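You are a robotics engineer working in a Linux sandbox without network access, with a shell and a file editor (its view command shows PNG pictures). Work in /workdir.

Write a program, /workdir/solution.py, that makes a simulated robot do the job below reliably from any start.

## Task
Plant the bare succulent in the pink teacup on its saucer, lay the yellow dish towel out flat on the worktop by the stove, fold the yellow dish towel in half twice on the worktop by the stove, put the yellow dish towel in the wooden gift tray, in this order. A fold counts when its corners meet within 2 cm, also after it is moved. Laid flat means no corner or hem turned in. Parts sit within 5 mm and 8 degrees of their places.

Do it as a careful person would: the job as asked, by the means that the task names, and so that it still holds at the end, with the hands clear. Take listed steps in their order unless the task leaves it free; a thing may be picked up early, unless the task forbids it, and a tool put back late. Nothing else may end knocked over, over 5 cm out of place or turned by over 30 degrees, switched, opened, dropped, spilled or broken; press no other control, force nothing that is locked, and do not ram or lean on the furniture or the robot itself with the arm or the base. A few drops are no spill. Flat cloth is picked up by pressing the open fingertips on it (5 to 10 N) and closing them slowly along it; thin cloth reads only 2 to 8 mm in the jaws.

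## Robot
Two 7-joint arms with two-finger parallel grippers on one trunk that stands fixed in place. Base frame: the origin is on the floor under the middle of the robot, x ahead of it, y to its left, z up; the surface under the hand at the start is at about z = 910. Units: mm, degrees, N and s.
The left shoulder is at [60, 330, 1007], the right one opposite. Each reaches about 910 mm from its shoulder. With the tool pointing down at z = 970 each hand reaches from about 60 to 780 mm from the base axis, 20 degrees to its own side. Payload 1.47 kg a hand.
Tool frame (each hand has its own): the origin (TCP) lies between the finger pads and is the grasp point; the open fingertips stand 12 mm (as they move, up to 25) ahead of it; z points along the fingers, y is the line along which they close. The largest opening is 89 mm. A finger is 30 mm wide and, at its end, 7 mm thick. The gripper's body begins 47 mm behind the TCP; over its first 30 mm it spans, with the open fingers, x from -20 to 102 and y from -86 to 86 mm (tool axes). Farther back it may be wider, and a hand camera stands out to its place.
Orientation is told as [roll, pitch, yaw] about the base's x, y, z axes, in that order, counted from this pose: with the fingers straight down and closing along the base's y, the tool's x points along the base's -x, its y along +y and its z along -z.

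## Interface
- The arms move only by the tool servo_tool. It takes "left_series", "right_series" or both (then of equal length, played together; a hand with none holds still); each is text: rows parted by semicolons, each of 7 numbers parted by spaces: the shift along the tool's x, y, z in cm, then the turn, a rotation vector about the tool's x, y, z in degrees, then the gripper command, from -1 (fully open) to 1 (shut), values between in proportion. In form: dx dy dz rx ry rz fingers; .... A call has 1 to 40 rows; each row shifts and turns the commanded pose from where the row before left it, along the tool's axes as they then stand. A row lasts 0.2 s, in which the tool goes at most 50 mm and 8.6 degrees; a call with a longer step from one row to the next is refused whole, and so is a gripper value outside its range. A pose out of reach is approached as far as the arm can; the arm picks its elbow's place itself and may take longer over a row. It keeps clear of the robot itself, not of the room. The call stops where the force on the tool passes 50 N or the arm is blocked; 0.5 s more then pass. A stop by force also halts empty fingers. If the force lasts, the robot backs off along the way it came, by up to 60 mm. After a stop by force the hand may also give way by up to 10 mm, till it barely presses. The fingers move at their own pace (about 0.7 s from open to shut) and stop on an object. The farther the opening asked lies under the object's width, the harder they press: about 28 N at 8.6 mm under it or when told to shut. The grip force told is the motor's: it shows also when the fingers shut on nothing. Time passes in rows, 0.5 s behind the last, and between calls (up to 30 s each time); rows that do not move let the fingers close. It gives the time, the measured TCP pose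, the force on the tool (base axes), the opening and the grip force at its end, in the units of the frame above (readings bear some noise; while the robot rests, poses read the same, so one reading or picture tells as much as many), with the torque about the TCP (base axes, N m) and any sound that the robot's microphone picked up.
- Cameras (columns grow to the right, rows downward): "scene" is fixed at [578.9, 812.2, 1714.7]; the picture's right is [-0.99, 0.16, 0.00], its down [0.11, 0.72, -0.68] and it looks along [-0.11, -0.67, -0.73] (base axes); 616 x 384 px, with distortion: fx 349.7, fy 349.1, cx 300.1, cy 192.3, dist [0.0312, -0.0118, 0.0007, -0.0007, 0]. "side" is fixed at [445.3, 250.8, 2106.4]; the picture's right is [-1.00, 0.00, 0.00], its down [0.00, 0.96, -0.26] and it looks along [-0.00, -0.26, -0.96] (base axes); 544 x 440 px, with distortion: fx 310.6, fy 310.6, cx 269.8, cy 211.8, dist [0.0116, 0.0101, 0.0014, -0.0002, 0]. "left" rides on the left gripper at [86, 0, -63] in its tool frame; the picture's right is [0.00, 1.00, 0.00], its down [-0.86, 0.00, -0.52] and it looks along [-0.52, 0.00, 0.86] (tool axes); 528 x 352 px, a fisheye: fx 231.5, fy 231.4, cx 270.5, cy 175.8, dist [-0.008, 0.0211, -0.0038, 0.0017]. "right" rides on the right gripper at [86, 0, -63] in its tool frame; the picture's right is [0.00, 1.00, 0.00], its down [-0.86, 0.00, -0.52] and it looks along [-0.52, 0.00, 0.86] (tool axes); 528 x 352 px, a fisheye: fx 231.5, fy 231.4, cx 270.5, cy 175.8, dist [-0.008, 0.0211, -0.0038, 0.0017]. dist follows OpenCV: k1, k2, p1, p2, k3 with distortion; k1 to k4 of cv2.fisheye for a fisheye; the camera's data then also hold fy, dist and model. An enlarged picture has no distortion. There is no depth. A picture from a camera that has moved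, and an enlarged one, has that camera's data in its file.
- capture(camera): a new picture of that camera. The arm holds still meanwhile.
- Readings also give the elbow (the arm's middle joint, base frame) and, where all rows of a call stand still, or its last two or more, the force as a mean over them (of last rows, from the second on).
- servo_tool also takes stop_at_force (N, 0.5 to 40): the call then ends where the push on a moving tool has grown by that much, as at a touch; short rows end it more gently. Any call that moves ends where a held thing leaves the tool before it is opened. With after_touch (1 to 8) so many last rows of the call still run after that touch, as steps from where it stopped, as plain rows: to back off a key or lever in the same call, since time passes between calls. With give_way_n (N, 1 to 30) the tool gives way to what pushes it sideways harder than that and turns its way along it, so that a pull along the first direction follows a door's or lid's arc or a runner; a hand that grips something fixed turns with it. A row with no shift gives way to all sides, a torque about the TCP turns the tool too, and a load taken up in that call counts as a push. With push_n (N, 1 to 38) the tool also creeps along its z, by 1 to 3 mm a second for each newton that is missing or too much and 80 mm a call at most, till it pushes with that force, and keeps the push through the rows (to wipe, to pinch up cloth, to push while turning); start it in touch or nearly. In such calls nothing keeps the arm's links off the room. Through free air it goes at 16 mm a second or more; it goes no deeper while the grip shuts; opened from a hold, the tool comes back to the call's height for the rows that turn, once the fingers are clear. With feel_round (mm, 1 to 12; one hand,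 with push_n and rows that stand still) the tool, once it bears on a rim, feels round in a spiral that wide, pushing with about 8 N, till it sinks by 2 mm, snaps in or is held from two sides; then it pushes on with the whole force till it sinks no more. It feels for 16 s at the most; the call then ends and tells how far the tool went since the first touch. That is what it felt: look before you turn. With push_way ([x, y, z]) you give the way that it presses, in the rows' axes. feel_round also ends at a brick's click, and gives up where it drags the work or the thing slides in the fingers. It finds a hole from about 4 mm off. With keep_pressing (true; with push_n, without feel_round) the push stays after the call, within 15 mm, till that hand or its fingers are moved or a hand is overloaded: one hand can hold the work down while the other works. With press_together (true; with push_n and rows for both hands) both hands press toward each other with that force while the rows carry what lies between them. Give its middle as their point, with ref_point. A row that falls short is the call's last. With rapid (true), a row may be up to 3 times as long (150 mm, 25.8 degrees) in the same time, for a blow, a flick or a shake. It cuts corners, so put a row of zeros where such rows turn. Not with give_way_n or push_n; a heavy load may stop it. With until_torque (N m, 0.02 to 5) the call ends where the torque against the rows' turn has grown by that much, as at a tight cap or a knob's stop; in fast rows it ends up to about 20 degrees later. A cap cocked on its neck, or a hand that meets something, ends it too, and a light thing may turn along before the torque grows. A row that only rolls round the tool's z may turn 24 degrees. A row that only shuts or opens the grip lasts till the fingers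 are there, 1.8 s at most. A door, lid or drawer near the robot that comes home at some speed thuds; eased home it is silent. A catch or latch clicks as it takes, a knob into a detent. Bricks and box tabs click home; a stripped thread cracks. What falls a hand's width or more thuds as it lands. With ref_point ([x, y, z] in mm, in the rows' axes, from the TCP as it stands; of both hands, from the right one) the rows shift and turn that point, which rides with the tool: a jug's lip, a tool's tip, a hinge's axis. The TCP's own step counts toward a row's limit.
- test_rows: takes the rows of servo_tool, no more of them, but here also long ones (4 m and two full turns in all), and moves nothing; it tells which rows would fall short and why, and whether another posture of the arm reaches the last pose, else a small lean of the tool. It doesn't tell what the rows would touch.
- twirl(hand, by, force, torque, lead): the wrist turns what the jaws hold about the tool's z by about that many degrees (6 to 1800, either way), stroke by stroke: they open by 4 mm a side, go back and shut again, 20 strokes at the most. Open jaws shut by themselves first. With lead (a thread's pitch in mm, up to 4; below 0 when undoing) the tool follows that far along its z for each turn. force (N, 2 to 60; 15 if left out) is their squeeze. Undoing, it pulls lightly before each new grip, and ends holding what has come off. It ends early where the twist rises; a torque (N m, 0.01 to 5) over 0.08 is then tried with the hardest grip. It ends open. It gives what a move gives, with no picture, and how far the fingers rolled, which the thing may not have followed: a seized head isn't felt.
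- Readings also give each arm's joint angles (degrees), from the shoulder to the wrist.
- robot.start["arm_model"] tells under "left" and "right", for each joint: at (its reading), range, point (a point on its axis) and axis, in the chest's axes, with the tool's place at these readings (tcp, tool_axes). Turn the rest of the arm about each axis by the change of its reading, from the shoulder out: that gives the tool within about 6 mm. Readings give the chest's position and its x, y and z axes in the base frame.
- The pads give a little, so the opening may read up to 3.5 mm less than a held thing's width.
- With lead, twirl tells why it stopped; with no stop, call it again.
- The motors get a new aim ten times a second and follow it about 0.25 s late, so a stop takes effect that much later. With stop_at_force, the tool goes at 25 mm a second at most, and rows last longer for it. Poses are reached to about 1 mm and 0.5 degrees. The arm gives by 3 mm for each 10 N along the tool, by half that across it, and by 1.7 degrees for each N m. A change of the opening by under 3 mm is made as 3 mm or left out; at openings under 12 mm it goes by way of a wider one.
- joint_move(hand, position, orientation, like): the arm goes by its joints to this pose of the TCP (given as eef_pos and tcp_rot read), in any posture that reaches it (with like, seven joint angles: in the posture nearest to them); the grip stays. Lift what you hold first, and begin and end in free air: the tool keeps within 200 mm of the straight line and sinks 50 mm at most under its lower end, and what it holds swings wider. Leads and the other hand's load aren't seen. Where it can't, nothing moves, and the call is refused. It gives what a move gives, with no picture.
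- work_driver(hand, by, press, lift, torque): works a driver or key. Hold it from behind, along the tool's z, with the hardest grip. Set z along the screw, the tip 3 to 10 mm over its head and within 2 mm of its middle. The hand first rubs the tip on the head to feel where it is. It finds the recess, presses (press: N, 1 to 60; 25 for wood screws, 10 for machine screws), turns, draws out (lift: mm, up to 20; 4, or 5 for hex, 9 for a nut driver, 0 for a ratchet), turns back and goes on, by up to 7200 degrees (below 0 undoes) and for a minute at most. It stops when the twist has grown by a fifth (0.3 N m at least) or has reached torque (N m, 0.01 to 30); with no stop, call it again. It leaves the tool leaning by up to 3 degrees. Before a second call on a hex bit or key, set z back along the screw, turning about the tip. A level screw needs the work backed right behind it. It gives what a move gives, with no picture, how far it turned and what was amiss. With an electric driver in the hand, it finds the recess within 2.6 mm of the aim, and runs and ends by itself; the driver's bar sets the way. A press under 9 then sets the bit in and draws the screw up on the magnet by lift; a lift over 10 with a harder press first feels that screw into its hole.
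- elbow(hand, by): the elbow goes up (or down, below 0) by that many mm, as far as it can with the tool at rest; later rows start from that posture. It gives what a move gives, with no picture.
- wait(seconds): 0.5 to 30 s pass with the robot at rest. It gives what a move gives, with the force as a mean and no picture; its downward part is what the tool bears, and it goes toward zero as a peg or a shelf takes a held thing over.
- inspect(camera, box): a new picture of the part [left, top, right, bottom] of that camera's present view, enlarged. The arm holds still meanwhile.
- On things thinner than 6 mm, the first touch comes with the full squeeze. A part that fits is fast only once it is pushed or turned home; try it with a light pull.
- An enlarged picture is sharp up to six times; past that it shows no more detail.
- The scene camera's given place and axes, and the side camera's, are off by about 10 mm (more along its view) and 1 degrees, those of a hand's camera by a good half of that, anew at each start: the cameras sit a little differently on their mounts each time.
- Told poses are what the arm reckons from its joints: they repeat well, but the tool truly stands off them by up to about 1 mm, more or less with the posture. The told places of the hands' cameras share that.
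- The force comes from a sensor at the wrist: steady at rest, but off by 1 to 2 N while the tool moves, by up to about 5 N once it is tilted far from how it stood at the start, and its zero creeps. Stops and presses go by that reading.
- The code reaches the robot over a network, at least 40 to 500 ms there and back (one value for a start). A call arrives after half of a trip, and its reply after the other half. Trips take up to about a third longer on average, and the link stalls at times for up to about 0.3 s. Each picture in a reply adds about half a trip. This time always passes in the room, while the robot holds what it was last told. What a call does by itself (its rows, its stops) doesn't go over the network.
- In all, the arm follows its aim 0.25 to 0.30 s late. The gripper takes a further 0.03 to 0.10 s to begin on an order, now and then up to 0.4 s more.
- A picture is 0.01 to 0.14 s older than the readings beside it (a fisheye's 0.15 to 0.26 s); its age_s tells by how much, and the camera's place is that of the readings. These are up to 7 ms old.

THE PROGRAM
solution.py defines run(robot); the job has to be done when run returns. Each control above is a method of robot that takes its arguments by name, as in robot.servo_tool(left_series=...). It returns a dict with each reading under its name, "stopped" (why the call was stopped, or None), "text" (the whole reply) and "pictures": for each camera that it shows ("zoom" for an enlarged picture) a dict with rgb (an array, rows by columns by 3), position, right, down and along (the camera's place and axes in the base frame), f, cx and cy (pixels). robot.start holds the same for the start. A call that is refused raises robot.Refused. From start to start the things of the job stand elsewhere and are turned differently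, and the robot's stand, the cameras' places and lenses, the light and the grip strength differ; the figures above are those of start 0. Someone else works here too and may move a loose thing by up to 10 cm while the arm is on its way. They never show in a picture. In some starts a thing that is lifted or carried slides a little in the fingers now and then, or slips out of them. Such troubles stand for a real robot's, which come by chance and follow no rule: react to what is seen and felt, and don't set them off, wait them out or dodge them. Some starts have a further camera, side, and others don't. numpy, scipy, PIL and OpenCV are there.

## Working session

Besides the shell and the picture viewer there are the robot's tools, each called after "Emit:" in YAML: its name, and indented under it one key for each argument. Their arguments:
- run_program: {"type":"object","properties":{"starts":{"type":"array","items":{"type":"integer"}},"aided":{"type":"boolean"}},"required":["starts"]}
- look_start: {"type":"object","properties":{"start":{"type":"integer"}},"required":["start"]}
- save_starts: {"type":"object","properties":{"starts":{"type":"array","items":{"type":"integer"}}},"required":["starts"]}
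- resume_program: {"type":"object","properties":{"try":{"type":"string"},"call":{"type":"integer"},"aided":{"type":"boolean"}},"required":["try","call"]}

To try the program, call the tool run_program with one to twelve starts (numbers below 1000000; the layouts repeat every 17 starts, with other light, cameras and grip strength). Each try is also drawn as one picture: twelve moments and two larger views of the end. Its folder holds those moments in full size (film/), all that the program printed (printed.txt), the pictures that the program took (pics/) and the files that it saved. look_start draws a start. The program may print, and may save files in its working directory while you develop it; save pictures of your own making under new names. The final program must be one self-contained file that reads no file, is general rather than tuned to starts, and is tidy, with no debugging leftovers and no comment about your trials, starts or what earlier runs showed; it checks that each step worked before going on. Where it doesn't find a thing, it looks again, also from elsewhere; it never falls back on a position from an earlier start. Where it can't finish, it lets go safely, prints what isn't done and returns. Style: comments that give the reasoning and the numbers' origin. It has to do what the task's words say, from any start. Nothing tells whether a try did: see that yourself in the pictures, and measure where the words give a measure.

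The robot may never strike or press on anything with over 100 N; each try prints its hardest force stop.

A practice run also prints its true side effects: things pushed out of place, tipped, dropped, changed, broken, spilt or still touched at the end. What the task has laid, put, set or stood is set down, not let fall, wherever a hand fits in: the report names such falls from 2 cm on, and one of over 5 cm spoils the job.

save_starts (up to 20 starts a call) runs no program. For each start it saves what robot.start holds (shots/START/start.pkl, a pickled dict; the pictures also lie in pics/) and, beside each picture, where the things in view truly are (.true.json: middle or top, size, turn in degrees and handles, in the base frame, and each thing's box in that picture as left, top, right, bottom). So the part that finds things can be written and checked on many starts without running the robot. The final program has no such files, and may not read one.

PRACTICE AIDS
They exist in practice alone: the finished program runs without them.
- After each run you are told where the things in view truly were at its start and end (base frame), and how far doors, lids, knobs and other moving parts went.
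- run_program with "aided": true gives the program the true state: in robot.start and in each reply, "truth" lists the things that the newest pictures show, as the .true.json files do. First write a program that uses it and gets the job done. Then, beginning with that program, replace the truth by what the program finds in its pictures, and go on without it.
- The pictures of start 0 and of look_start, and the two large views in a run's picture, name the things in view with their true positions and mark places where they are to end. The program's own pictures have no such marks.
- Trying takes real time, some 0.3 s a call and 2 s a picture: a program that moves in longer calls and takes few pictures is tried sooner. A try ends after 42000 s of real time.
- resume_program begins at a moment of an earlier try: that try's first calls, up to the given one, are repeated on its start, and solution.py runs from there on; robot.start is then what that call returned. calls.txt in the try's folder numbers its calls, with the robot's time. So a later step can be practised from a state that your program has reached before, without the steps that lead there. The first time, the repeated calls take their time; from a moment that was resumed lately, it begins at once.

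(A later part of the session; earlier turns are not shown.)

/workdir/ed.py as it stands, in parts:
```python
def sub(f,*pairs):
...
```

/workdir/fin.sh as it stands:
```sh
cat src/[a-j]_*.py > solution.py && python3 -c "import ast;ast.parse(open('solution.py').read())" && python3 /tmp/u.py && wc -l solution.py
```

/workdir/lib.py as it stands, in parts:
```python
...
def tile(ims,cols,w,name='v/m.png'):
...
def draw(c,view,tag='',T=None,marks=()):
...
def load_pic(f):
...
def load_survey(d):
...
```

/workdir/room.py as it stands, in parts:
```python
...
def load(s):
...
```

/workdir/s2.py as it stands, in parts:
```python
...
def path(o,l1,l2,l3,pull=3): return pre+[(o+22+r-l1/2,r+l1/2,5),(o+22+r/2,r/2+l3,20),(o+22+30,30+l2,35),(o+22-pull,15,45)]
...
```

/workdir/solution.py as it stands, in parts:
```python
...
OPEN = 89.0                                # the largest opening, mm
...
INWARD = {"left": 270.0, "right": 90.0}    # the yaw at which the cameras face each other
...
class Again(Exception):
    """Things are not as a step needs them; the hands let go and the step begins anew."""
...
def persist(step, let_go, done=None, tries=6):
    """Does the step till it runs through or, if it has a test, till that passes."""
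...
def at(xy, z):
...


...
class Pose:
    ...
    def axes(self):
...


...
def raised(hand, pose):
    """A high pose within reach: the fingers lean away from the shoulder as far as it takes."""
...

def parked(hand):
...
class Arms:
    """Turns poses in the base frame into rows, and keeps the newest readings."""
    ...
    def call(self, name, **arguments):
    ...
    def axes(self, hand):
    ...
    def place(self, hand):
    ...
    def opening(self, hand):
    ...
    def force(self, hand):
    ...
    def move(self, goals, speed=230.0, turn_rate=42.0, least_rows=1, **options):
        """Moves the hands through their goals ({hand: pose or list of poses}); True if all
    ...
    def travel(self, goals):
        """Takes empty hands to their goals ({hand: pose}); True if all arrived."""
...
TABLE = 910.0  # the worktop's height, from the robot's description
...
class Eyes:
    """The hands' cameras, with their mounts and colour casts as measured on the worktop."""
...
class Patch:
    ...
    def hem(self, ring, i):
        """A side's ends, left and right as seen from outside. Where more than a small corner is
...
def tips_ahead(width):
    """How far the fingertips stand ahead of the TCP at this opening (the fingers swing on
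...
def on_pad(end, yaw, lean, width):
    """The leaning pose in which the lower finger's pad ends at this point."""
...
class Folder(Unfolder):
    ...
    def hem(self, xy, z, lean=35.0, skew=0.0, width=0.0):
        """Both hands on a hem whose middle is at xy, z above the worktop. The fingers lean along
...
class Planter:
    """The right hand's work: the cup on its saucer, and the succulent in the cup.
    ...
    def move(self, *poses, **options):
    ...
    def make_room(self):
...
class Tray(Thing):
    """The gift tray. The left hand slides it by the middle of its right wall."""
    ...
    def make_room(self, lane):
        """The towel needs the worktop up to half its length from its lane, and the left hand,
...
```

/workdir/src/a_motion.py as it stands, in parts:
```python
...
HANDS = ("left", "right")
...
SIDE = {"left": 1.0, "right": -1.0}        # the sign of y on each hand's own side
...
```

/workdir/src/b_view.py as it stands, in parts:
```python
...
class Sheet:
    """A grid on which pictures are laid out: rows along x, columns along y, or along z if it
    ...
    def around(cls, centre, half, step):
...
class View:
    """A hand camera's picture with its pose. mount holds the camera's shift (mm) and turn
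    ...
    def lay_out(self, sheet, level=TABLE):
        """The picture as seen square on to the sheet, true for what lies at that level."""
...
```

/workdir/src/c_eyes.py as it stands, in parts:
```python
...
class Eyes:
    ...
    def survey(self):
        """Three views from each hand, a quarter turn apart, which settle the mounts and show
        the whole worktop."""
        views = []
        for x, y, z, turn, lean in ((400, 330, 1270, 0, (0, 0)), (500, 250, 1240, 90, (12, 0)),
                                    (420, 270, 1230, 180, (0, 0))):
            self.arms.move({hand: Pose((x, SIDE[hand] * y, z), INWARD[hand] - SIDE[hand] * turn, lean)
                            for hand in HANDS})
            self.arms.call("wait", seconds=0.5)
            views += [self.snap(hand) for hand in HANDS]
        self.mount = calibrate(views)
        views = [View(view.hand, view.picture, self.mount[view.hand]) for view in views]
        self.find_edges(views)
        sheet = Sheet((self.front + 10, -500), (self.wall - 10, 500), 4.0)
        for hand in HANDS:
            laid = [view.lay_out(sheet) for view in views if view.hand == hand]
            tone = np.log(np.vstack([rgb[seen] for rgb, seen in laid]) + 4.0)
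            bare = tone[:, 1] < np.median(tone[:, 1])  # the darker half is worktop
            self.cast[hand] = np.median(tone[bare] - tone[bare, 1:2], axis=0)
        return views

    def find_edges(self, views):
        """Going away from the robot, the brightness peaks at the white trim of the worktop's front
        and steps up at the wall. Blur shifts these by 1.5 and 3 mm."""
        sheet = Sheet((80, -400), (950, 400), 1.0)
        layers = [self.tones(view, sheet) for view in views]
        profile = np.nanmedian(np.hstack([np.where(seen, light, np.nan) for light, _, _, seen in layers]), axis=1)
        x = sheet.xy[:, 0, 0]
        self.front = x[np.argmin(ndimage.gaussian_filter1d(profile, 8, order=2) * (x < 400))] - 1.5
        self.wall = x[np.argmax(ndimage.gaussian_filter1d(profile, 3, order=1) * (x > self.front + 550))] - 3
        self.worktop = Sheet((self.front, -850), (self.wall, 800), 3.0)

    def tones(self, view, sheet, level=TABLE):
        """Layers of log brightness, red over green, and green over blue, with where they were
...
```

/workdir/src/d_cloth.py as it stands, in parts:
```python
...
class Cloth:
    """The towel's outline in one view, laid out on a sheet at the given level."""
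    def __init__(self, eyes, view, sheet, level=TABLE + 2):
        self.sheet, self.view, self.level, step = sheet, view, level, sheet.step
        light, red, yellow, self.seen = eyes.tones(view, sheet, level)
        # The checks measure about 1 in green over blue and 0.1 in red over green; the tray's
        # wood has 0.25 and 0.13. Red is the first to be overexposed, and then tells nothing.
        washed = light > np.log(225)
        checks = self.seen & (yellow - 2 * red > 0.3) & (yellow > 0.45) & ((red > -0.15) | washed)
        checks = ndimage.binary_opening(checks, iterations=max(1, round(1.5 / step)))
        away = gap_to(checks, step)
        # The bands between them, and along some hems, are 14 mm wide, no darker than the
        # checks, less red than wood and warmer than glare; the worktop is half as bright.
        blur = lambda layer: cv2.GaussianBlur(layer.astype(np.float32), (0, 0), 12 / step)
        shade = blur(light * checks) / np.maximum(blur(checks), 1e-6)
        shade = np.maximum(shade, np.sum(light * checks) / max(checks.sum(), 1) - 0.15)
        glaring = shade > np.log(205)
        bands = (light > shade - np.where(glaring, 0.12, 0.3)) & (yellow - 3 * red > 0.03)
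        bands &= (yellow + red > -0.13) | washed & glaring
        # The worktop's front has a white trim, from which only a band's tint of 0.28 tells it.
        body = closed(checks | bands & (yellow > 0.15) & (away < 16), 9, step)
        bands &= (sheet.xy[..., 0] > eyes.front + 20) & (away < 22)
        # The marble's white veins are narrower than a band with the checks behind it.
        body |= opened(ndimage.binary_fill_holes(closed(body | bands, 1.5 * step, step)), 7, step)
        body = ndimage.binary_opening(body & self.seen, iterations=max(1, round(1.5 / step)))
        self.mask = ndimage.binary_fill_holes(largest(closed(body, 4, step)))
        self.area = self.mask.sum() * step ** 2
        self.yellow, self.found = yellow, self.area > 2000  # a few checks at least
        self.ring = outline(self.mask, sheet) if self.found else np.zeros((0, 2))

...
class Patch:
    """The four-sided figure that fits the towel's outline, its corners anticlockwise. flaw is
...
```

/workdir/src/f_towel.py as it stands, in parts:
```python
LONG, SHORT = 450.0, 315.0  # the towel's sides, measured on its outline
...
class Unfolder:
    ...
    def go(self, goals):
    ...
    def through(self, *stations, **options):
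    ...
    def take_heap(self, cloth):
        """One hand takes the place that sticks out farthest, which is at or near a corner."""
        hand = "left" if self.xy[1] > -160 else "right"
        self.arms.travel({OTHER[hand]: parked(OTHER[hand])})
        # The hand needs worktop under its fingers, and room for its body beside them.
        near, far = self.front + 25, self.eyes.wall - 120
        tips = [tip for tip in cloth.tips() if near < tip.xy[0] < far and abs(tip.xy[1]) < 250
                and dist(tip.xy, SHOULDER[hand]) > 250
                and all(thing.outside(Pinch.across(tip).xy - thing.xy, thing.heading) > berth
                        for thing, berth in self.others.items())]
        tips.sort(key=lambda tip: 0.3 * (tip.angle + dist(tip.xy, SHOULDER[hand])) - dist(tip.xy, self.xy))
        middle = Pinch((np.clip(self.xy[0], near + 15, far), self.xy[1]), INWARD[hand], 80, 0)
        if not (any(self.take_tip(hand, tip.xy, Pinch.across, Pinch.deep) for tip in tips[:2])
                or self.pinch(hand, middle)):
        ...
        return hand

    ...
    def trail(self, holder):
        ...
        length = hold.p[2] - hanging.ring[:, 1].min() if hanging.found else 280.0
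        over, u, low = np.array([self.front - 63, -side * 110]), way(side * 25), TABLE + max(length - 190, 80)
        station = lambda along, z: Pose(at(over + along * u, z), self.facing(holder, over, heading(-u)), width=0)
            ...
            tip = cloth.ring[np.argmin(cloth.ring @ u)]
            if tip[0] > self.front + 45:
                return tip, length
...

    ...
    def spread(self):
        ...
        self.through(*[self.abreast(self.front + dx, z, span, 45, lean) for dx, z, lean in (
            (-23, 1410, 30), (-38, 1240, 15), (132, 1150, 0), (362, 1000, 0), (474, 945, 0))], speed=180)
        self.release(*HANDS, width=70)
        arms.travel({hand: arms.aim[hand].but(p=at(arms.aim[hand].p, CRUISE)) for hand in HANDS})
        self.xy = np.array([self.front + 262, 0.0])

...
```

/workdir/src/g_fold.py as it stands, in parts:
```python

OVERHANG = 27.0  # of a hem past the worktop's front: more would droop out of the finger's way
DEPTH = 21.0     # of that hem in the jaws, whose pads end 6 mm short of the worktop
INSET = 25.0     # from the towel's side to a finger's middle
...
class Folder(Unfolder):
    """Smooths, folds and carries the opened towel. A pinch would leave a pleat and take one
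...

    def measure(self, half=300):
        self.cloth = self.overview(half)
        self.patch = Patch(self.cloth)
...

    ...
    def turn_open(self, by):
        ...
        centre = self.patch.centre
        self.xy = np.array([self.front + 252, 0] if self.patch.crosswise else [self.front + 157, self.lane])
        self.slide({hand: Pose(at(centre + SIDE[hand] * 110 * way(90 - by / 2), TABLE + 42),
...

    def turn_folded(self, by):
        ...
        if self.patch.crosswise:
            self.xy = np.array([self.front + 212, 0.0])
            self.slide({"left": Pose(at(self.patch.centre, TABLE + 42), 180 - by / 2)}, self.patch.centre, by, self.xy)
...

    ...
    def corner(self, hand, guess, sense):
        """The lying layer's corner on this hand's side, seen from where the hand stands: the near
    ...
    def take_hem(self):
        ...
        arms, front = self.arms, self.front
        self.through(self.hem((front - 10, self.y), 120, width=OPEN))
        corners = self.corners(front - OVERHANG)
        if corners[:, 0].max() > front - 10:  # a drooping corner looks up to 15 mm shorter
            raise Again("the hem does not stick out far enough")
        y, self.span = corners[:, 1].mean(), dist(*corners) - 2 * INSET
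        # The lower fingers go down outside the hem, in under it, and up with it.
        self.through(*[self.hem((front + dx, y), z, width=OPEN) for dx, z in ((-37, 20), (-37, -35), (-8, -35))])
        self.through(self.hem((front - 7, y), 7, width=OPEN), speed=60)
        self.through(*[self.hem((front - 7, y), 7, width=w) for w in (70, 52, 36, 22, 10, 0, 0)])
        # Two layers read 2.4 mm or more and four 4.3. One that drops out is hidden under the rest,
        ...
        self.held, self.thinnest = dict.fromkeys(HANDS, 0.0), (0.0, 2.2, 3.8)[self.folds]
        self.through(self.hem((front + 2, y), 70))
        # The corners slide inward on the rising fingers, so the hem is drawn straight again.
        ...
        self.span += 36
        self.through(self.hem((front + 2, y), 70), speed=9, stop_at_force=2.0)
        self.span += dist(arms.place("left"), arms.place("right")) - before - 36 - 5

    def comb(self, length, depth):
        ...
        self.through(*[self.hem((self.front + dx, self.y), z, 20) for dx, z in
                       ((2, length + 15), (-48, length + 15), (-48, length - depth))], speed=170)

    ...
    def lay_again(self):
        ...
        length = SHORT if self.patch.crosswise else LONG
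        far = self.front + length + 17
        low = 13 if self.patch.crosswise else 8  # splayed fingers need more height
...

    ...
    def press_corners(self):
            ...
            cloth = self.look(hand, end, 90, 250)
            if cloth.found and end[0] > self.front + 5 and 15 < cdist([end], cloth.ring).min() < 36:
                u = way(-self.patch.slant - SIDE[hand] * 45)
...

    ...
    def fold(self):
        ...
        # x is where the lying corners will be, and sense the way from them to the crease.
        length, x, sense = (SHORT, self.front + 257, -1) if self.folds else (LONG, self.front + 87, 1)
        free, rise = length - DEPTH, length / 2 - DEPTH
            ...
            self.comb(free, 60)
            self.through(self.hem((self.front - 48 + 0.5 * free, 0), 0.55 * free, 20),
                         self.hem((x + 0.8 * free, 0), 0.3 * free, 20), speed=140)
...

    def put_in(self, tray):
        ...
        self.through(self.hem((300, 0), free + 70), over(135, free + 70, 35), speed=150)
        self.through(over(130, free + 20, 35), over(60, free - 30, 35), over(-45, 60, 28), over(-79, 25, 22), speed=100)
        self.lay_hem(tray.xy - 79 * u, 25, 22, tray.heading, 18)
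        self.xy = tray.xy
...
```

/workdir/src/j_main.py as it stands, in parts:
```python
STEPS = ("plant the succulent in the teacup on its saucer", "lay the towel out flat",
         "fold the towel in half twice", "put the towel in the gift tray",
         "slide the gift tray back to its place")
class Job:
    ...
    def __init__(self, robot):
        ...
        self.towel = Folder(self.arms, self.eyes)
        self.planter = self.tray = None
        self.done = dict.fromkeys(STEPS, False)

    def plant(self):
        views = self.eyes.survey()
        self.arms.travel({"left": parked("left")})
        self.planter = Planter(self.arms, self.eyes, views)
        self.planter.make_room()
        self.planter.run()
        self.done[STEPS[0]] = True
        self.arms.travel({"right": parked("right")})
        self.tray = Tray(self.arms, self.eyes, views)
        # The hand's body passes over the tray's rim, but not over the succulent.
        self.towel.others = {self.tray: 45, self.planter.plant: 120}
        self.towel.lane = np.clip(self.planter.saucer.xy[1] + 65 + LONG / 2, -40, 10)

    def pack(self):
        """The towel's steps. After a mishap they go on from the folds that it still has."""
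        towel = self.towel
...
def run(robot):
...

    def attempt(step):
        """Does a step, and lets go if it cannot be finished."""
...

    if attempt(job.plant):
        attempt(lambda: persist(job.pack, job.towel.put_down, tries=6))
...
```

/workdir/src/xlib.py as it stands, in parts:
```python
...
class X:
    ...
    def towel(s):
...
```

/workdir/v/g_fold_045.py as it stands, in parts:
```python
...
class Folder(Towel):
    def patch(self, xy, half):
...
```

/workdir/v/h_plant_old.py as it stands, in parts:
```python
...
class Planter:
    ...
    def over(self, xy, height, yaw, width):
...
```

View /workdir/v/m.png

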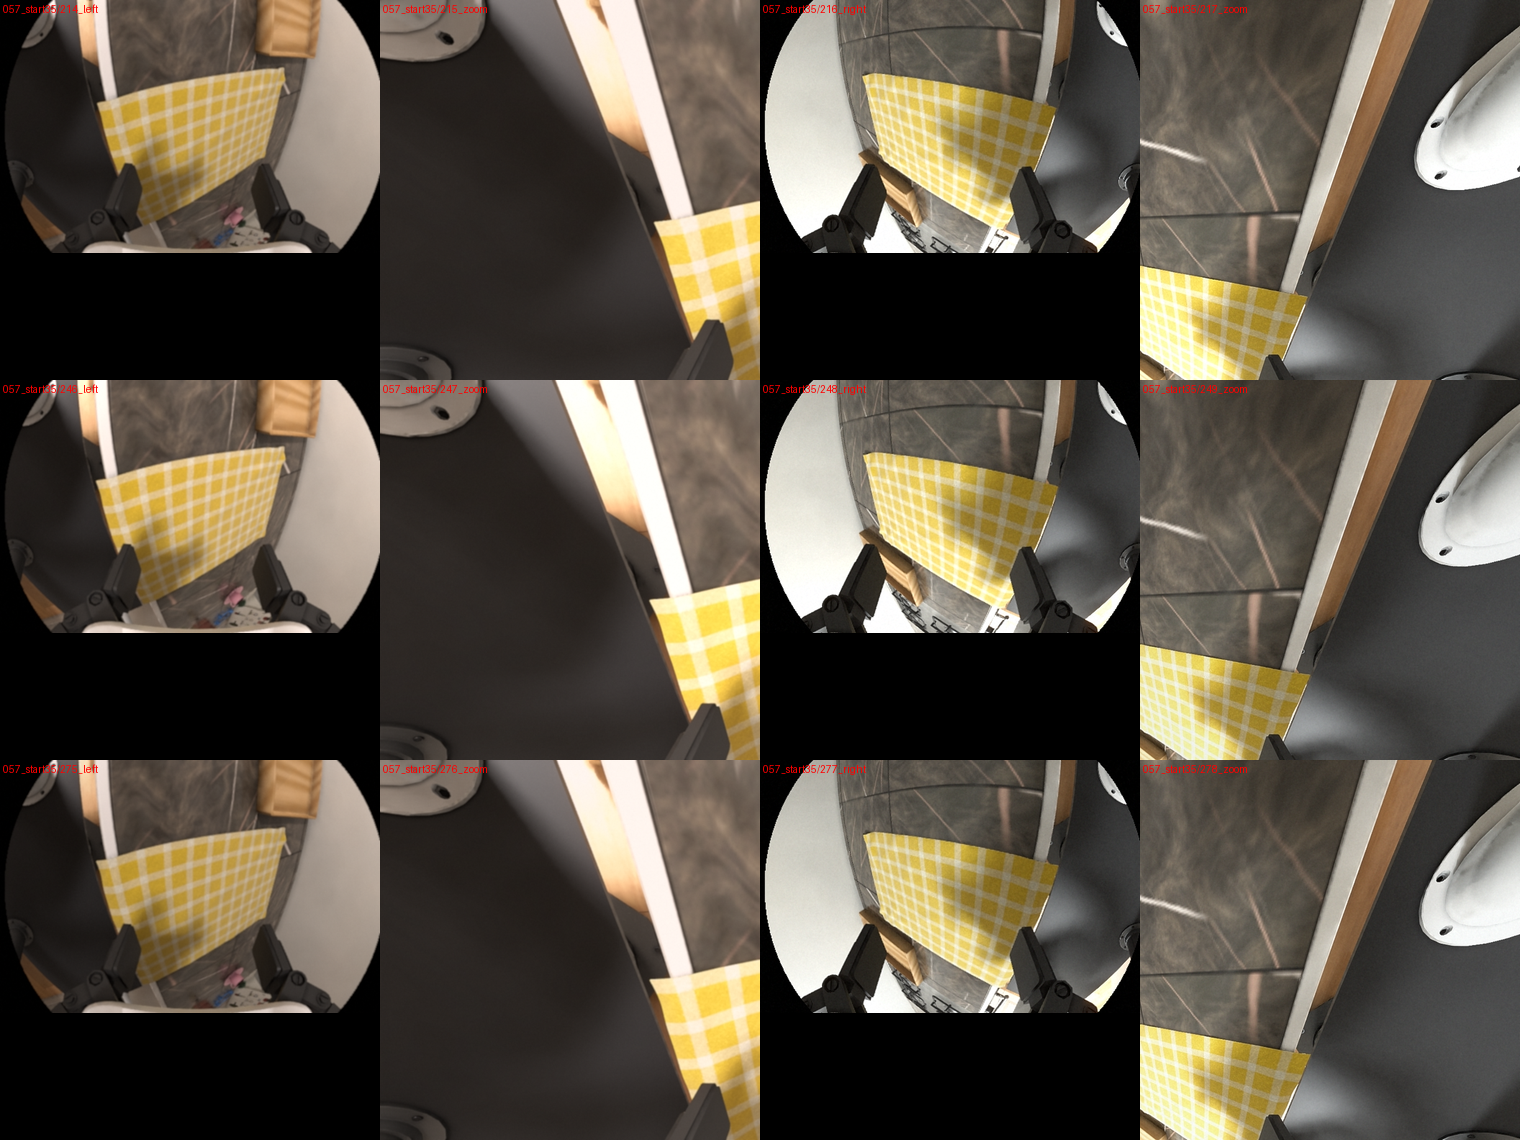

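```bash
cd /workdir && cat > t29.py <<'E'
from lib import *
from multiprocessing import Pool
def one(d):
    e,V,T=load_survey(d); return d[-2:],e.front,e.wall,e.mount['left'],e.mount['right']
if __name__=='__main__':
    for r in Pool(8).map(one,sorted(glob.glob('runs/057_*'))): print(*r)
    d='runs/057_start35'; e,V,T=load_survey(d)
    for a,b in ((215,217),(247,249),(276,278)):
        for h,n in zip(HANDS,(a,b)):
            v=View(h,load_pic(f'{d}/pics/{n}_zoom.png'),e.mount[h]); e.close_up=lambda *k:v
            f=Folder(None,e); print(n,f.corner(h,np.array([e.front-27,SIDE[h]*158.]),1),end=' ')
        print()
E
python3 t29.py; for s in 34 35 36 37 38 39 40 41 42 43 44 45; do echo -n "$s: "; awk '{d=$2-p; p=$2; if(d>7.5 && NR>1) printf "%s(%.0f) ",$1,d} END{print ""}' runs/057_start$s/calls.txt; done
```

```text
34 197.5 822.0 [ -3.49   6.08 -14.21   0.11  -0.01  -0.34] [-0.89  2.73  0.05 -0.37 -0.14  0.69]
35 201.5 826.0 [-0.05 -2.09 -7.34 -0.02 -0.31 -0.4 ] [ 3.93 -1.77  7.6   0.05  0.59 -0.76]
36 197.5 822.0 [ 6.66  2.66 -7.58 -0.2  -0.24  0.57] [ 3.92  2.45 -6.18 -0.17 -0.83  0.18]
37 198.5 824.0 [-2.07  0.47 12.21  0.18 -0.34 -0.22] [ 1.84  1.65 -3.89  0.18 -0.13  0.17]
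38 198.5 821.0 [ 3.63  0.87 -2.55 -0.24 -1.38 -0.05] [-1.31 -1.57  8.81 -0.68  0.05 -0.6 ]
39 198.5 823.0 [-1.79  4.78 -3.76 -0.02 -0.34  0.05] [-3.19  2.81 -7.54 -0.1   0.16 -0.32]
40 197.5 821.0 [ 2.01 -0.1   1.47 -0.62  0.46 -0.33] [ 5.9   3.37  1.46 -0.42 -0.19 -0.66]
41 197.5 823.0 [-2.21 -3.41 -4.42 -0.01 -0.07  0.03] [ 6.25  1.11  3.31 -0.53 -0.01 -0.29]
42 198.5 824.0 [ 0.18 -1.76  1.49 -0.07 -0.18 -0.23] [-2.52  0.99 10.38  0.58 -0.11  0.2 ]
43 197.5 822.0 [-3.38  2.9  14.4   0.46 -0.02  0.09] [-3.04 -0.51 -0.75  0.02  0.54 -0.44]
44 197.5 823.0 [  5.7   -4.29 -14.66  -0.34  -0.31  -0.14] [ 0.6   0.38  1.16  0.71 -0.1  -0.09]
45 198.5 822.0 [ 0.68 -4.11  7.86 -0.2  -0.06  0.37] [ 4.11 -1.33  0.95 -0.33  0.62  0.03]
215 [177.5  151.02] 217 [ 176.05 -157.  ] 
247 [176.5  151.03] 249 [ 174.5 -157. ] 
276 [177.48 150.98] 278 [ 174.5 -157. ] 
34: 
35: 87(8) 91(8) 187(11) 217(11) 
36: 13(8) 87(12) 144(13) 159(8) 190(8) 
37: 13(8) 103(8) 
38: 13(8) 86(8) 88(8) 
39: 13(8) 90(8) 109(10) 131(8) 133(9) 153(8) 155(10) 191(8) 
40: 13(8) 98(8) 
41: 13(8) 167(8) 
42: 13(8) 134(8) 202(9) 216(8) 248(8) 254(8) 276(8) 278(9) 314(8) 
43: 124(10) 
44: 
45: 13(8) 
```

```bash
cd /workdir && cat > t30.py <<'E'
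from lib import *
ims=[]
for s in (35,37):
    e,V,T=load_survey(f'runs/057_start{s}')
    sheet=Sheet((80,-400),(950,400),1.0); x=sheet.xy[:,0,0]
    for v in V:
        light,_,_,seen=e.tones(v,sheet)
        out=[]
        for lo,hi in((0,266),(266,533),(533,801)):
            p=np.nanmedian(np.where(seen,light,np.nan)[:,lo:hi],axis=1)
            if np.isnan(p[90:150]).any(): f=np.nan
            else: f=x[np.nanargmin(ndimage.gaussian_filter1d(np.nan_to_num(p,nan=4.),8,order=2)*(x<260)*(x>170))]-1.5
            if np.isnan(p[720:770]).any(): w=np.nan
            else: w=x[np.nanargmax(ndimage.gaussian_filter1d(np.nan_to_num(p,nan=4.),3,order=1)*(x>800)*(x<850))]-3
            out.append((float(f),float(w)))
        print(s,v.hand,out)
        rgb,seen=v.lay_out(Sheet((130,-400),(270,400),1.0)); rgb=rgb.copy(); rgb[~seen]//=3; rgb[68,::4]=(255,0,0); ims.append(rgb)
Image.fromarray(np.hstack([np.vstack(ims[:6]),np.vstack(ims[6:])])).save('v/m.png')
E
python3 t30.py 2>/dev/null
```

```text
35 left [(nan, nan), (199.5, 830.0), (198.5, 826.0)]
35 right [(201.5, 826.0), (202.5, 827.0), (nan, nan)]
35 left [(nan, nan), (nan, nan), (nan, nan)]
35 right [(nan, nan), (nan, nan), (nan, nan)]
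35 left [(nan, nan), (199.5, 820.0), (200.5, 826.0)]
35 right [(202.5, 827.0), (202.5, 828.0), (nan, nan)]
37 left [(nan, nan), (197.5, 824.0), (197.5, 824.0)]
37 right [(198.5, 823.0), (198.5, 822.0), (nan, nan)]
37 left [(nan, nan), (nan, nan), (nan, nan)]
37 right [(nan, nan), (nan, nan), (nan, nan)]
37 left [(nan, nan), (198.5, 824.0), (198.5, 824.0)]
37 right [(197.5, 823.0), (198.5, 823.0), (nan, nan)]
```

View /workdir/v/m.png

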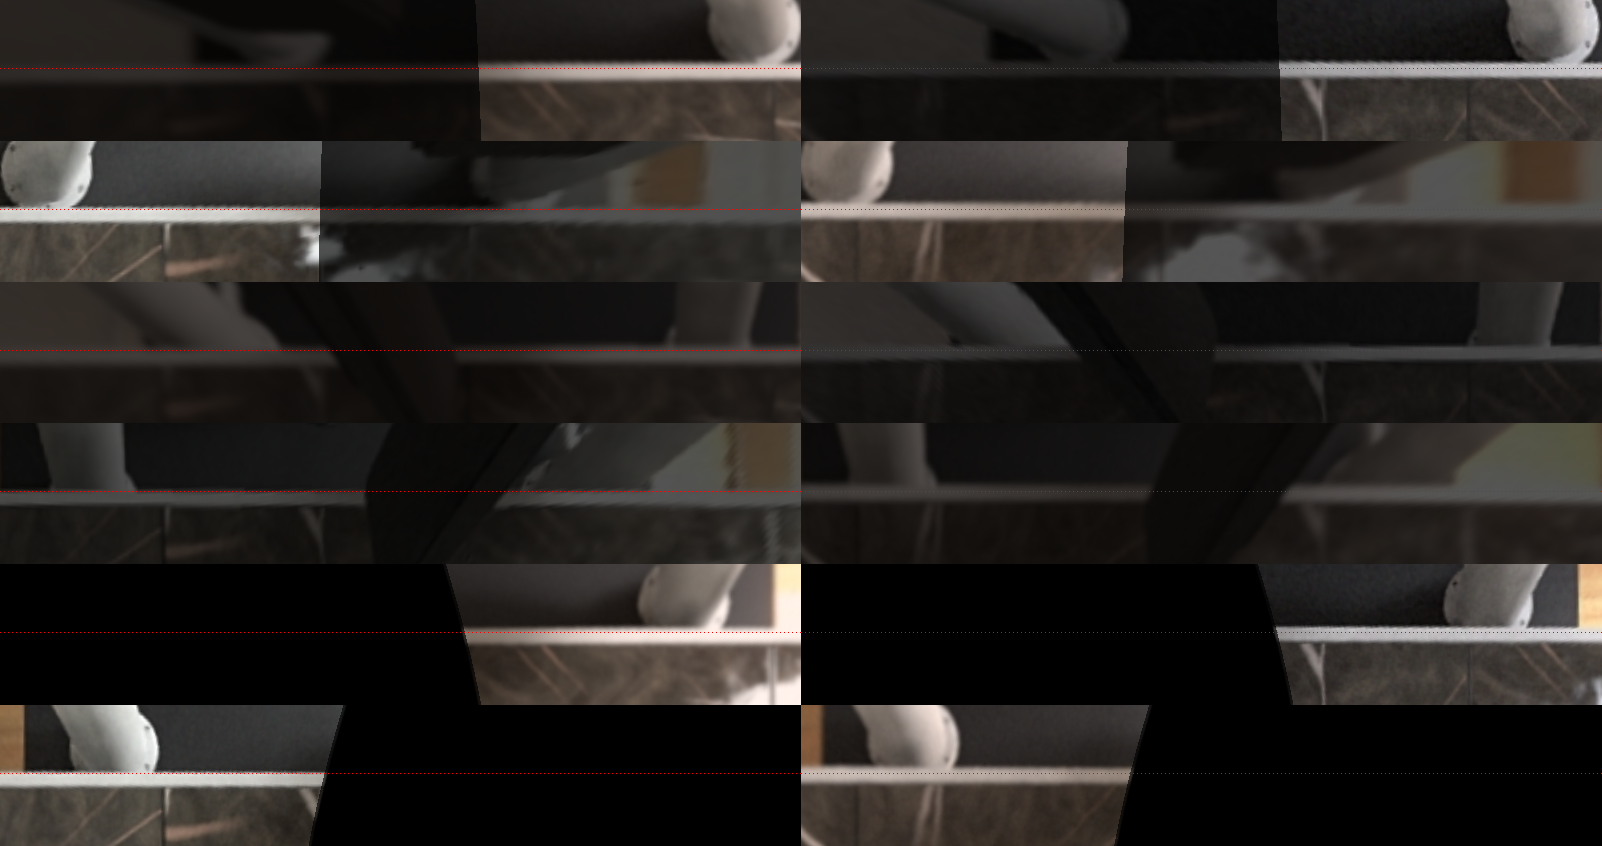

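```bash
cd /workdir && cat > src/e36.py <<'E'

np.set_printoptions(precision=1, suppress=True, linewidth=200)
def run(robot):
    a=Arms(robot); e=Eyes(a); e.front,e.wall=201.5,826.; f=Folder(a,e)
    class P: crosswise=False
    f.patch=P; f.span=258.0; y=-3.0; front=e.front
    def show(tag):
        for h in HANDS:
            ax=a.axes(h); w=a.opening(h); pad=a.place(h)+tips_ahead(w)*ax[:,2]-np.sign(ax[2,1])*w/2*ax[:,1]
            print(tag,h[0],'t%.1f'%a.now['clock'],'pad',pad-[0,0,910],'w',w,'F',a.force(h),'T',a.now[h+'_ft_torque'],'rot',a.now[h+'_tcp_rot'],'J',a.now[h+'_joint angles'],(a.now['stopped'] or '')[:80])
    def mv(st,**k): a.move({h:[raised(h,s[h]) for s in st] for h in HANDS},**k)
    show('start')
    mv([f.hem((front+dx,y),z,width=OPEN) for dx,z in((-37,20),(-37,-35),(-8,-35))]); show('under')
    mv([f.hem((front-7,y),7,width=OPEN)],speed=60); show('up')
    mv([f.hem((front-7,y),7,width=w) for w in (70,52,36,22,10,0,0)]); show('shut'); print(a.now['text'][:900])
    for c in ('left','scene'): a.call('capture',camera=c)
E
cat src/[a-j]_*.py src/e36.py > solution.py
```

```text
(no output)
```

Emit:
resume_program:
  try: "057_start35"
  call: 184
  aided: true

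```text
start 35: the program ran to its end; ended at 320 s after 5 calls; force stops 2, the hardest at 62 N; side effects: gift towel is still touched; picture: runs/058_start35/film.png
truly, at the start (base frame, mm): small pink saucer middle [522.0, -450.0, 919.0], turned 119.0 degrees; pink teacup middle [690.0, -453.0, 936.0], turned -128.0 degrees; bare succulent middle [730.0, -616.0, 945.0], turned 131.0 degrees; yellow dish towel middle [606.0, -141.0, 936.0], its own corners [[568.0, 1.0, 926.0], [646.0, -67.0, 914.0], [600.0, -250.0, 912.0], [579.0, -76.0, 953.0]], 19% lying open; worktop by the stove top [510.0, -200.0, 910.0], turned -90.0 degrees; tray top [636.0, 195.0, 917.0], turned -94.0 degrees
truly, at the end (base frame, mm): small pink saucer middle [524.0, -451.0, 919.0], turned 118.0 degrees; pink teacup middle [518.0, -459.0, 941.0], turned -132.0 degrees; bare succulent middle [523.0, -450.0, 962.0], turned 141.0 degrees; yellow dish towel middle [403.0, 9.0, 911.0], its own corners [[628.0, 167.0, 911.0], [627.0, -137.0, 913.0], [177.0, -156.0, 911.0], [181.0, 158.0, 918.0]], 98% lying open; worktop by the stove top [510.0, -200.0, 910.0], turned -90.0 degrees; tray top [633.0, 326.0, 917.0], turned -90.0 degrees; middle back unit cupboard door middle [257.0, -266.0, 515.0], turned to 0.0 degrees (shut 0.0, open 94.0); left back unit cupboard door middle [257.0, 186.0, 515.0], turned to 0.0 degrees (shut 0.0, open 94.0); cooker oven dial middle [180.0, 547.0, 833.0], turned to 0.0 degrees (shut 0.0, open 260.0)
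truly, parts that move: cooker oven dial turns from 0 (shut) to 260 (open) degrees: 0 at the start, 0 to 0 on the way, 0 at the end; middle back unit cupboard door turns from 0 (shut) to 94 (open) degrees: 0 at the start, 0 to 0 on the way, 0 at the end; left back unit cupboard door turns from 0 (shut) to 94 (open) degrees: 0 at the start, 0 to 0 on the way, 0 at the end
rt l t314.7 pad [190.6 139.  121.3] w 88.8 F [ 0.1 -0.2 -0.2] T [0.03, -0.01, 0.01] rot [34.4, 0.2, -90.1] J [43.7, -67.6, 21.9, 154.2, -8.3, 71.8, 147.1] 
start r t314.7 pad [ 192.3 -139.8  120.5] w 88.8 F [-1.3  1.1 -0.9] T [-0.12, -0.24, -0.07] rot [-34.6, -0.1, 90.0] J [29.3, -74.5, 29.2, 154.7, 4.9, 70.9, 134.0] 
under l t317.2 pad [194.1 126.4 -35.6] w 88.8 F [-0.1  0.  -0.2] T [0.0, -0.01, 0.0] rot [34.8, 0.2, -89.9] J [45.7, -62.0, 36.7, 175.7, -0.5, 47.1, 159.2] 
under r t317.2 pad [ 194.  -132.6  -35.2] w 88.8 F [-1.2  1.  -1. ] T [-0.1, -0.24, -0.05] rot [-34.8, 0.3, 90.0] J [48.2, -63.1, 33.7, 176.6, -3.4, 48.4, 160.5] 
up l t318.4 pad [192.4 127.1 -24. ] w 88.8 F [-0.3 -0.9 -0.2] T [0.1, -0.05, 0.06] rot [35.4, 0.2, -90.0] J [46.0, -64.4, 36.2, 174.7, -0.4, 49.8, 158.0] stopped in row 4 (right hand): the force on the tool passed its limit at 60 N (t
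up r t318.4 pad [ 193.4 -135.3  -33.8] w 88.8 F [-2.5  0.6 -1.4] T [-0.22, -0.12, -0.05] rot [-35.6, 0.8, 89.0] J [48.0, -64.0, 35.1, 176.4, -3.0, 49.8, 161.2] stopped in row 4 (right hand): the force on the tool passed its limit at 60 N (t
shut l t319.4 pad [192.7 130.6  -9.4] w 58.5 F [-33.    9.1  -1.2] T [0.16, 1.09, -0.13] rot [32.7, 1.5, -90.1] J [47.5, -65.8, 34.5, 171.8, 1.0, 56.7, 155.9] stopped in row 2 (right hand): the force on the tool passed its limit at 62 N (t
shut r t319.4 pad [ 188.6 -135.   -33.5] w 81.2 F [-1.4  1.5 -1.1] T [-0.16, -0.28, -0.09] rot [-34.1, 1.0, 89.1] J [49.3, -64.2, 34.6, 175.8, -1.7, 51.8, 160.8] stopped in row 2 (right hand): the force on the tool passed its limit at 62 N (t
clock: 319.4
left_eef_pos: [206.0, 129.7, 934.0]
left_tcp_rot: [32.7, 1.5, -90.1]
left_wrist_force: [-33.0, 9.1, -1.2]
left_ft_torque: [0.16, 1.09, -0.13]
left_gripper_width: 58.5
left_grip_force: 17.5
left_joint angles: [47.5, -65.8, 34.5, 171.8, 1.0, 56.7, 155.9]
left_elbow: [-130.0, 494.1, 1166.1]
right_eef_pos: [214.0, -134.8, 911.5]
right_tcp_rot: [-34.1, 1.0, 89.1]
right_wrist_force: [-1.4, 1.5, -1.1]
right_ft_torque: [-0.16, -0.28, -0.09]
right_gripper_width: 81.2
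right_grip_force: 0.1
right_joint angles: [49.3, -64.2, 34.6, 175.8, -1.7, 51.8, 160.8]
right_elbow: [-122.1, -496.1, 1174.0]
left joints allow a turn about the tool's z of: [360.0, -20.0]
right joints allow a turn about the tool's z of: [10.0, -360.0]
chest position: [-0.8, 0.5, 1007.1]
chest axes: [[1.0, 0.0, 0.0009], [0.0, 1.0, -0.0004], [-0.0009, 0.0004, 1.0]]
stops so far: 2, the hardest at 62 N
stopped in row 2 (ri
```

```bash
cd /workdir && cat > src/e37.py <<'E'

np.set_printoptions(precision=1, suppress=True, linewidth=200)
def run(robot):
    a=Arms(robot); front=198.
    def pad(h):
        ax=a.axes(h); w=a.opening(h); return a.place(h)+tips_ahead(w)*ax[:,2]-np.sign(ax[2,1])*w/2*ax[:,1]-[0,0,910]
    for h,y,z,sp,w in (('left',195,-15,10,OPEN),('right',-195,-15,10,OPEN),('left',195,-15,20,OPEN),('right',-195,-8,10,OPEN),('right',-195,-24,10,OPEN),('right',-195,-15,10,0),('left',195,-15,10,0)):
        pose=lambda dx,z,w=w: on_pad(at((front+dx,y),TABLE+z),INWARD[h],(35,0),w)
        a.move({h:[pose(-22,60),pose(-22,z)]}); t=a.now['clock']; p0=pad(h)
        a.move({h:pose(8,z)},speed=sp,stop_at_force=3)
        print(h,z,sp,w,'from',p0,'pad',pad(h),'F',a.force(h),'dt %.1f'%(a.now['clock']-t),a.now['chest position'],(a.now['stopped'] or '')[:60])
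        a.move({h:[pose(-22,z),pose(-22,60)]})
E
cat src/[a-j]_*.py src/e37.py > solution.py
```

```text
(no output)
```

Emit:
resume_program:
  try: "057_start35"
  call: 184

```text
start 35: the program ran to its end; ended at 362 s after 21 calls; force stops 0; side effects: none; picture: runs/059_start35/film.png
truly, at the start (base frame, mm): small pink saucer middle [522.0, -450.0, 919.0], turned 119.0 degrees; pink teacup middle [690.0, -453.0, 936.0], turned -128.0 degrees; bare succulent middle [730.0, -616.0, 945.0], turned 131.0 degrees; yellow dish towel middle [606.0, -141.0, 936.0], its own corners [[568.0, 1.0, 926.0], [646.0, -67.0, 914.0], [600.0, -250.0, 912.0], [579.0, -76.0, 953.0]], 19% lying open; worktop by the stove top [510.0, -200.0, 910.0], turned -90.0 degrees; tray top [636.0, 195.0, 917.0], turned -94.0 degrees
truly, at the end (base frame, mm): small pink saucer middle [524.0, -451.0, 919.0], turned 118.0 degrees; pink teacup middle [518.0, -459.0, 941.0], turned -132.0 degrees; bare succulent middle [523.0, -450.0, 962.0], turned 141.0 degrees; yellow dish towel middle [403.0, 9.0, 911.0], its own corners [[628.0, 167.0, 911.0], [627.0, -137.0, 913.0], [177.0, -156.0, 911.0], [178.0, 158.0, 906.0]], 98% lying open; worktop by the stove top [510.0, -200.0, 910.0], turned -90.0 degrees; tray top [633.0, 326.0, 917.0], turned -90.0 degrees; cooker oven dial middle [180.0, 547.0, 833.0], turned to 0.0 degrees (shut 0.0, open 260.0)
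truly, parts that move: cooker oven dial turns from 0 (shut) to 260 (open) degrees: 0 at the start, 0 to 0 on the way, 0 at the end
left -15 10 89.0 from [175.9 196.1 -14.3] pad [193.1 195.7 -14.6] F [-0.4 -0.6  0.2] dt 2.8 [0.0, 0.0, 1006.8] stopped in row 11 (left hand): the force on the tool changed
right -15 10 89.0 from [ 176.  -195.2  -15.3] pad [ 192.4 -194.4  -14.5] F [-1.6  1.4 -0.6] dt 2.6 [0.0, 0.0, 1006.8] stopped in row 10 (right hand): the force on the tool change
left -15 20 89.0 from [175.9 194.3 -15. ] pad [192.8 195.  -14.9] F [-1.3  0.   0.1] dt 1.9 [0.0, 0.0, 1006.8] stopped in row 7 (left hand): the force on the tool changed 
right -8 10 89.0 from [ 176.8 -195.2   -8.4] pad [ 192.8 -195.6   -8.3] F [-2.   0.2 -0.8] dt 2.7 [0.0, 0.0, 1006.8] stopped in row 10 (right hand): the force on the tool change
right -24 10 89.0 from [ 176.4 -194.5  -17.7] pad [ 192.1 -193.7  -19.4] F [-1.3  1.4 -0.9] dt 2.6 [-0.1, 0.0, 1006.8] stopped in row 10 (right hand): the force on the tool change
right -15 10 0 from [ 201.5 -195.    32.2] pad [ 201.5 -194.8   32.5] F [-1.2  0.8 -0.8] dt 5.5 [0.0, 0.0, 1006.8] 
left -15 10 0 from [181.9 194.9  61.8] pad [186.4 195.   48.1] F [ 0.  -0.1  0.1] dt 9.5 [0.0, 0.0, 1006.8]
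```

```bash
cd /workdir && python3 - <<'E'
from ed import sub
sub('src/c_eyes.py',
('Sheet((self.front + 10, -500)','Sheet((self.front + 15, -500)'),
('''        """Going away from the robot, the brightness peaks at the white trim of the worktop's front
        and steps up at the wall. Blur shifts these by 1.5 and 3 mm."""''',
'''        """Going away from the robot, the brightness peaks in the middle of the worktop's white trim,
        which is 13 mm wide, and steps up at the wall. Blur shifts that step by 3 mm."""'''),
('* (x < 400))] - 1.5','* (x < 400))] - 6.5'),
('self.worktop = Sheet((self.front, -850)','self.worktop = Sheet((self.front + 5, -850)'))
sub('src/d_cloth.py',('eyes.front + 20','eyes.front + 25'))
sub('src/f_towel.py',
('self.front + 25, self.eyes.wall','self.front + 30, self.eyes.wall'),
('self.front - 63','self.front - 58'),('self.front + 45','self.front + 50'),
('(-23, 1410, 30), (-38, 1240, 15), (132, 1150, 0), (362, 1000, 0), (474, 945, 0)','(-18, 1410, 30), (-33, 1240, 15), (137, 1150, 0), (367, 1000, 0), (479, 945, 0)'),
('self.front + 262','self.front + 267'))
sub('src/g_fold.py',
('OVERHANG = 27.0','OVERHANG = 22.0'),
('whose pads end 6 mm short of the worktop','whose pads end just short of the worktop'),
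('self.front + 252, 0] if self.patch.crosswise else [self.front + 157','self.front + 257, 0] if self.patch.crosswise else [self.front + 162'),
('self.front + 212','self.front + 217'),
('self.hem((front - 10, self.y), 120','self.hem((front - 5, self.y), 120'),
('> front - 10:','> front - 5:'),
('''        # The lower fingers go down outside the hem, in under it, and up with it.
''','''        # The lower fingers go down outside the hem, in under it, and up with it. They start below
        # the 30 mm slab, so they pass its lower edge wider than its upper one.
'''),
('((-37, 20), (-37, -35), (-8, -35))','((-32, 20), (-32, -35), (-6, -35))'),
('self.hem((front - 7, y), 7, width=OPEN)','self.hem((front - 2, y), 7, width=OPEN)'),
('self.hem((front - 7, y), 7, width=w)','self.hem((front - 2, y), 7, width=w)'),
('self.through(self.hem((front + 2, y), 70))','self.through(self.hem((front + 7, y), 70))'),
('self.hem((front + 2, y), 70), speed=9','self.hem((front + 7, y), 70), speed=9'),
('((2, length + 15), (-48, length + 15), (-48, length - depth))','((7, length + 15), (-43, length + 15), (-43, length - depth))'),
('far = self.front + length + 17','far = self.front + length + 22'),
('end[0] > self.front + 5 and','end[0] > self.front + 10 and'),
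('(SHORT, self.front + 257, -1) if self.folds else (LONG, self.front + 87, 1)','(SHORT, self.front + 262, -1) if self.folds else (LONG, self.front + 92, 1)'),
('self.front - 48 + 0.5 * free','self.front - 43 + 0.5 * free'),
('''    def measure(self, half=300):
''','''    def feel_front(self):
        """The pictures give the worktop's front to about 5 mm, and the fingers have to pass it by
        as little. So a fingertip feels for it, in the posture in which it takes a hem."""
        arms = self.arms
        pose = lambda dx, z: on_pad(at((self.front + dx, 130), TABLE + z), INWARD["left"], (35, 0), OPEN)
        self.go({"left": pose(-17, 120)})
        arms.move({"left": pose(-17, -12)})
        arms.move({"left": pose(15, -12)}, speed=10, stop_at_force=3)
        met, error = arms.now["stopped"], arms.place("left")[0] - pose(0, -12).p[0]
        arms.move({"left": [pose(-17, -12), pose(-17, 120)]})
        if not met or abs(error) > 10:
            raise Again("the worktop's front was not felt where it shows")
        self.eyes.front += error

    def measure(self, half=300):
'''),
('''        self.through(over(130, free + 20, 35), over(60, free - 30, 35), over(-45, 60, 28), over(-79, 25, 22), speed=100)
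''','''        self.through(over(130, free + 20, 35), over(60, free - 30, 35), over(-45, 60, 28), speed=100)
        # Below the rim the hands feel their way, in case the tray has been moved meanwhile.
        self.through(over(-79, 25, 22), stop_at_force=8)
        if self.arms.now["stopped"]:
            raise Again("a hand met the tray")
'''))
sub('src/j_main.py',
('''        self.planter = self.tray = None
''','''        self.views = self.planter = self.tray = None
'''),
('''        views = self.eyes.survey()
        self.arms.travel({"left": parked("left")})
        self.planter = Planter(self.arms, self.eyes, views)
''','''        self.views = self.eyes.survey()
        self.arms.travel({"left": parked("left")})
        self.planter = Planter(self.arms, self.eyes, self.views)
'''),
('''        self.done[STEPS[0]] = True
        self.arms.travel({"right": parked("right")})
        self.tray = Tray(self.arms, self.eyes, views)
''','''        self.done[STEPS[0]] = True

    def clear_lane(self):
        """Makes the strip of worktop straight ahead ready for the towel."""
        self.arms.travel({"right": parked("right")})
        self.tray = Tray(self.arms, self.eyes, self.views)
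'''),
('''LONG / 2, -40, 10)
''','''LONG / 2, -40, 10)
        self.tray.make_room(self.towel.lane)
        persist(self.towel.feel_front, self.towel.put_down, tries=3)
'''),
('    if attempt(job.plant):','    if attempt(job.plant) and attempt(job.clear_lane):'))
E
grep -n "front" src/[a-j]_*.py | grep -E "front ?[-+]" | cut -c1-170; sh fin.sh; awk 'length>120 {print FNR": "length}' solution.py
```

```text
src/c_eyes.py:59:        sheet = Sheet((self.front + 15, -500), (self.wall - 10, 500), 4.0)
src/c_eyes.py:75:        self.wall = x[np.argmax(ndimage.gaussian_filter1d(profile, 3, order=1) * (x > self.front + 550))] - 3
src/c_eyes.py:76:        self.worktop = Sheet((self.front + 5, -850), (self.wall, 800), 3.0)
src/d_cloth.py:66:        bands &= (sheet.xy[..., 0] > eyes.front + 25) & (away < 22)
src/d_cloth.py:129:        self.crosswise = self.sides[front] + self.sides[front - 2] > self.sides.sum() / 2
src/f_towel.py:160:        near, far = self.front + 30, self.eyes.wall - 120
src/f_towel.py:191:        over, u, low = np.array([self.front - 58, -side * 110]), way(side * 25), TABLE + max(length - 190, 80)
src/f_towel.py:200:            if tip[0] > self.front + 50:
src/f_towel.py:281:        self.through(*[self.abreast(self.front + dx, z, span, 45, lean) for dx, z, lean in (
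src/f_towel.py:285:        self.xy = np.array([self.front + 267, 0.0])
src/g_fold.py:45:        pose = lambda dx, z: on_pad(at((self.front + dx, 130), TABLE + z), INWARD["left"], (35, 0), OPEN)
src/g_fold.py:53:        self.eyes.front += error
src/g_fold.py:77:        self.xy = np.array([self.front + 257, 0] if self.patch.crosswise else [self.front + 162, self.lane])
src/g_fold.py:84:            self.xy = np.array([self.front + 217, 0.0])
src/g_fold.py:102:                   middle, turn, np.array([self.front - OVERHANG, self.y]))
src/g_fold.py:143:        self.through(self.hem((front - 5, self.y), 120, width=OPEN))
src/g_fold.py:144:        corners = self.corners(front - OVERHANG)
src/g_fold.py:145:        if corners[:, 0].max() > front - 5:  # a drooping corner looks up to 15 mm shorter
src/g_fold.py:150:        self.through(*[self.hem((front + dx, y), z, width=OPEN) for dx, z in ((-32, 20), (-32, -35), (-6, -35))])
src/g_fold.py:151:        self.through(self.hem((front - 2, y), 7, width=OPEN), speed=60)
src/g_fold.py:152:        self.through(*[self.hem((front - 2, y), 7, width=w) for w in (70, 52, 36, 22, 10, 0, 0)])
src/g_fold.py:156:        self.through(self.hem((front + 7, y), 70))
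src/g_fold.py:160:        self.through(self.hem((front + 7, y), 70), speed=9, stop_at_force=2.0)
src/g_fold.py:166:        self.through(*[self.hem((self.front + dx, self.y), z, 20) for dx, z in
src/g_fold.py:177:        far = self.front + length + 22
src/g_fold.py:207:            if cloth.found and end[0] > self.front + 10 and 15 < cdist([end], cloth.ring).min() < 36:
src/g_fold.py:263:        length, x, sense = (SHORT, self.front + 262, -1) if self.folds else (LONG, self.front + 92, 1)
src/g_fold.py:267:            self.through(self.hem((self.front - 43 + 0.5 * free, 0), 0.55 * free, 20),
1729 solution.py
```

```bash
cd /workdir && cat > flat.py <<'E'
# shows, per try, the overviews that show the towel fully open last, and once and twice folded
from lib import *
from multiprocessing import Pool
import sys
def one(d):
    e,V,T=load_survey(d); e.cast=pickle.load(open(d+'/svy.pkl','rb'))[1]
    last={}
    for f in sorted(glob.glob(d+'/pics/*_zoom.png')):
        n=int(os.path.basename(f)[:3]); p=load_pic(f)
        if not os.path.exists(f'{d}/pics/{n-1:03d}_left.png') or p['position'][2]<1340: continue
        v=View('left',p,e.mount['left']); a=np.array(p['along']); c=v.eye[:2]+a[:2]*(910-v.eye[2])/a[2]
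        cl=Cloth(e,v,Sheet.around(c,280,1.0))
        if cl.area>0.85*LONG*SHORT:
            P=Patch(cl); last=(draw(cl,v,f'{d[-2:]} #{n}'),np.sort(P.sides),P.flaw)
    return d[-2:],last
if __name__=='__main__':
    R=Pool(8).map(one,sorted(glob.glob(f'runs/{sys.argv[1]}_*')))
    for s,l in R: print(s,l[1].round(),round(l[2],1))
    tile([l[0] for s,l in R],4,390)
E
python3 flat.py 057 2>/dev/null
```

```text
34 [277. 283. 459. 461.] 4.9
35 [284. 286. 456. 460.] 6.3
36 [269. 283. 458. 462.] 4.6
37 [285. 285. 459. 461.] 4.4
38 [279. 293. 452. 456.] 8.5
39 [280. 282. 457. 461.] 7.6
```

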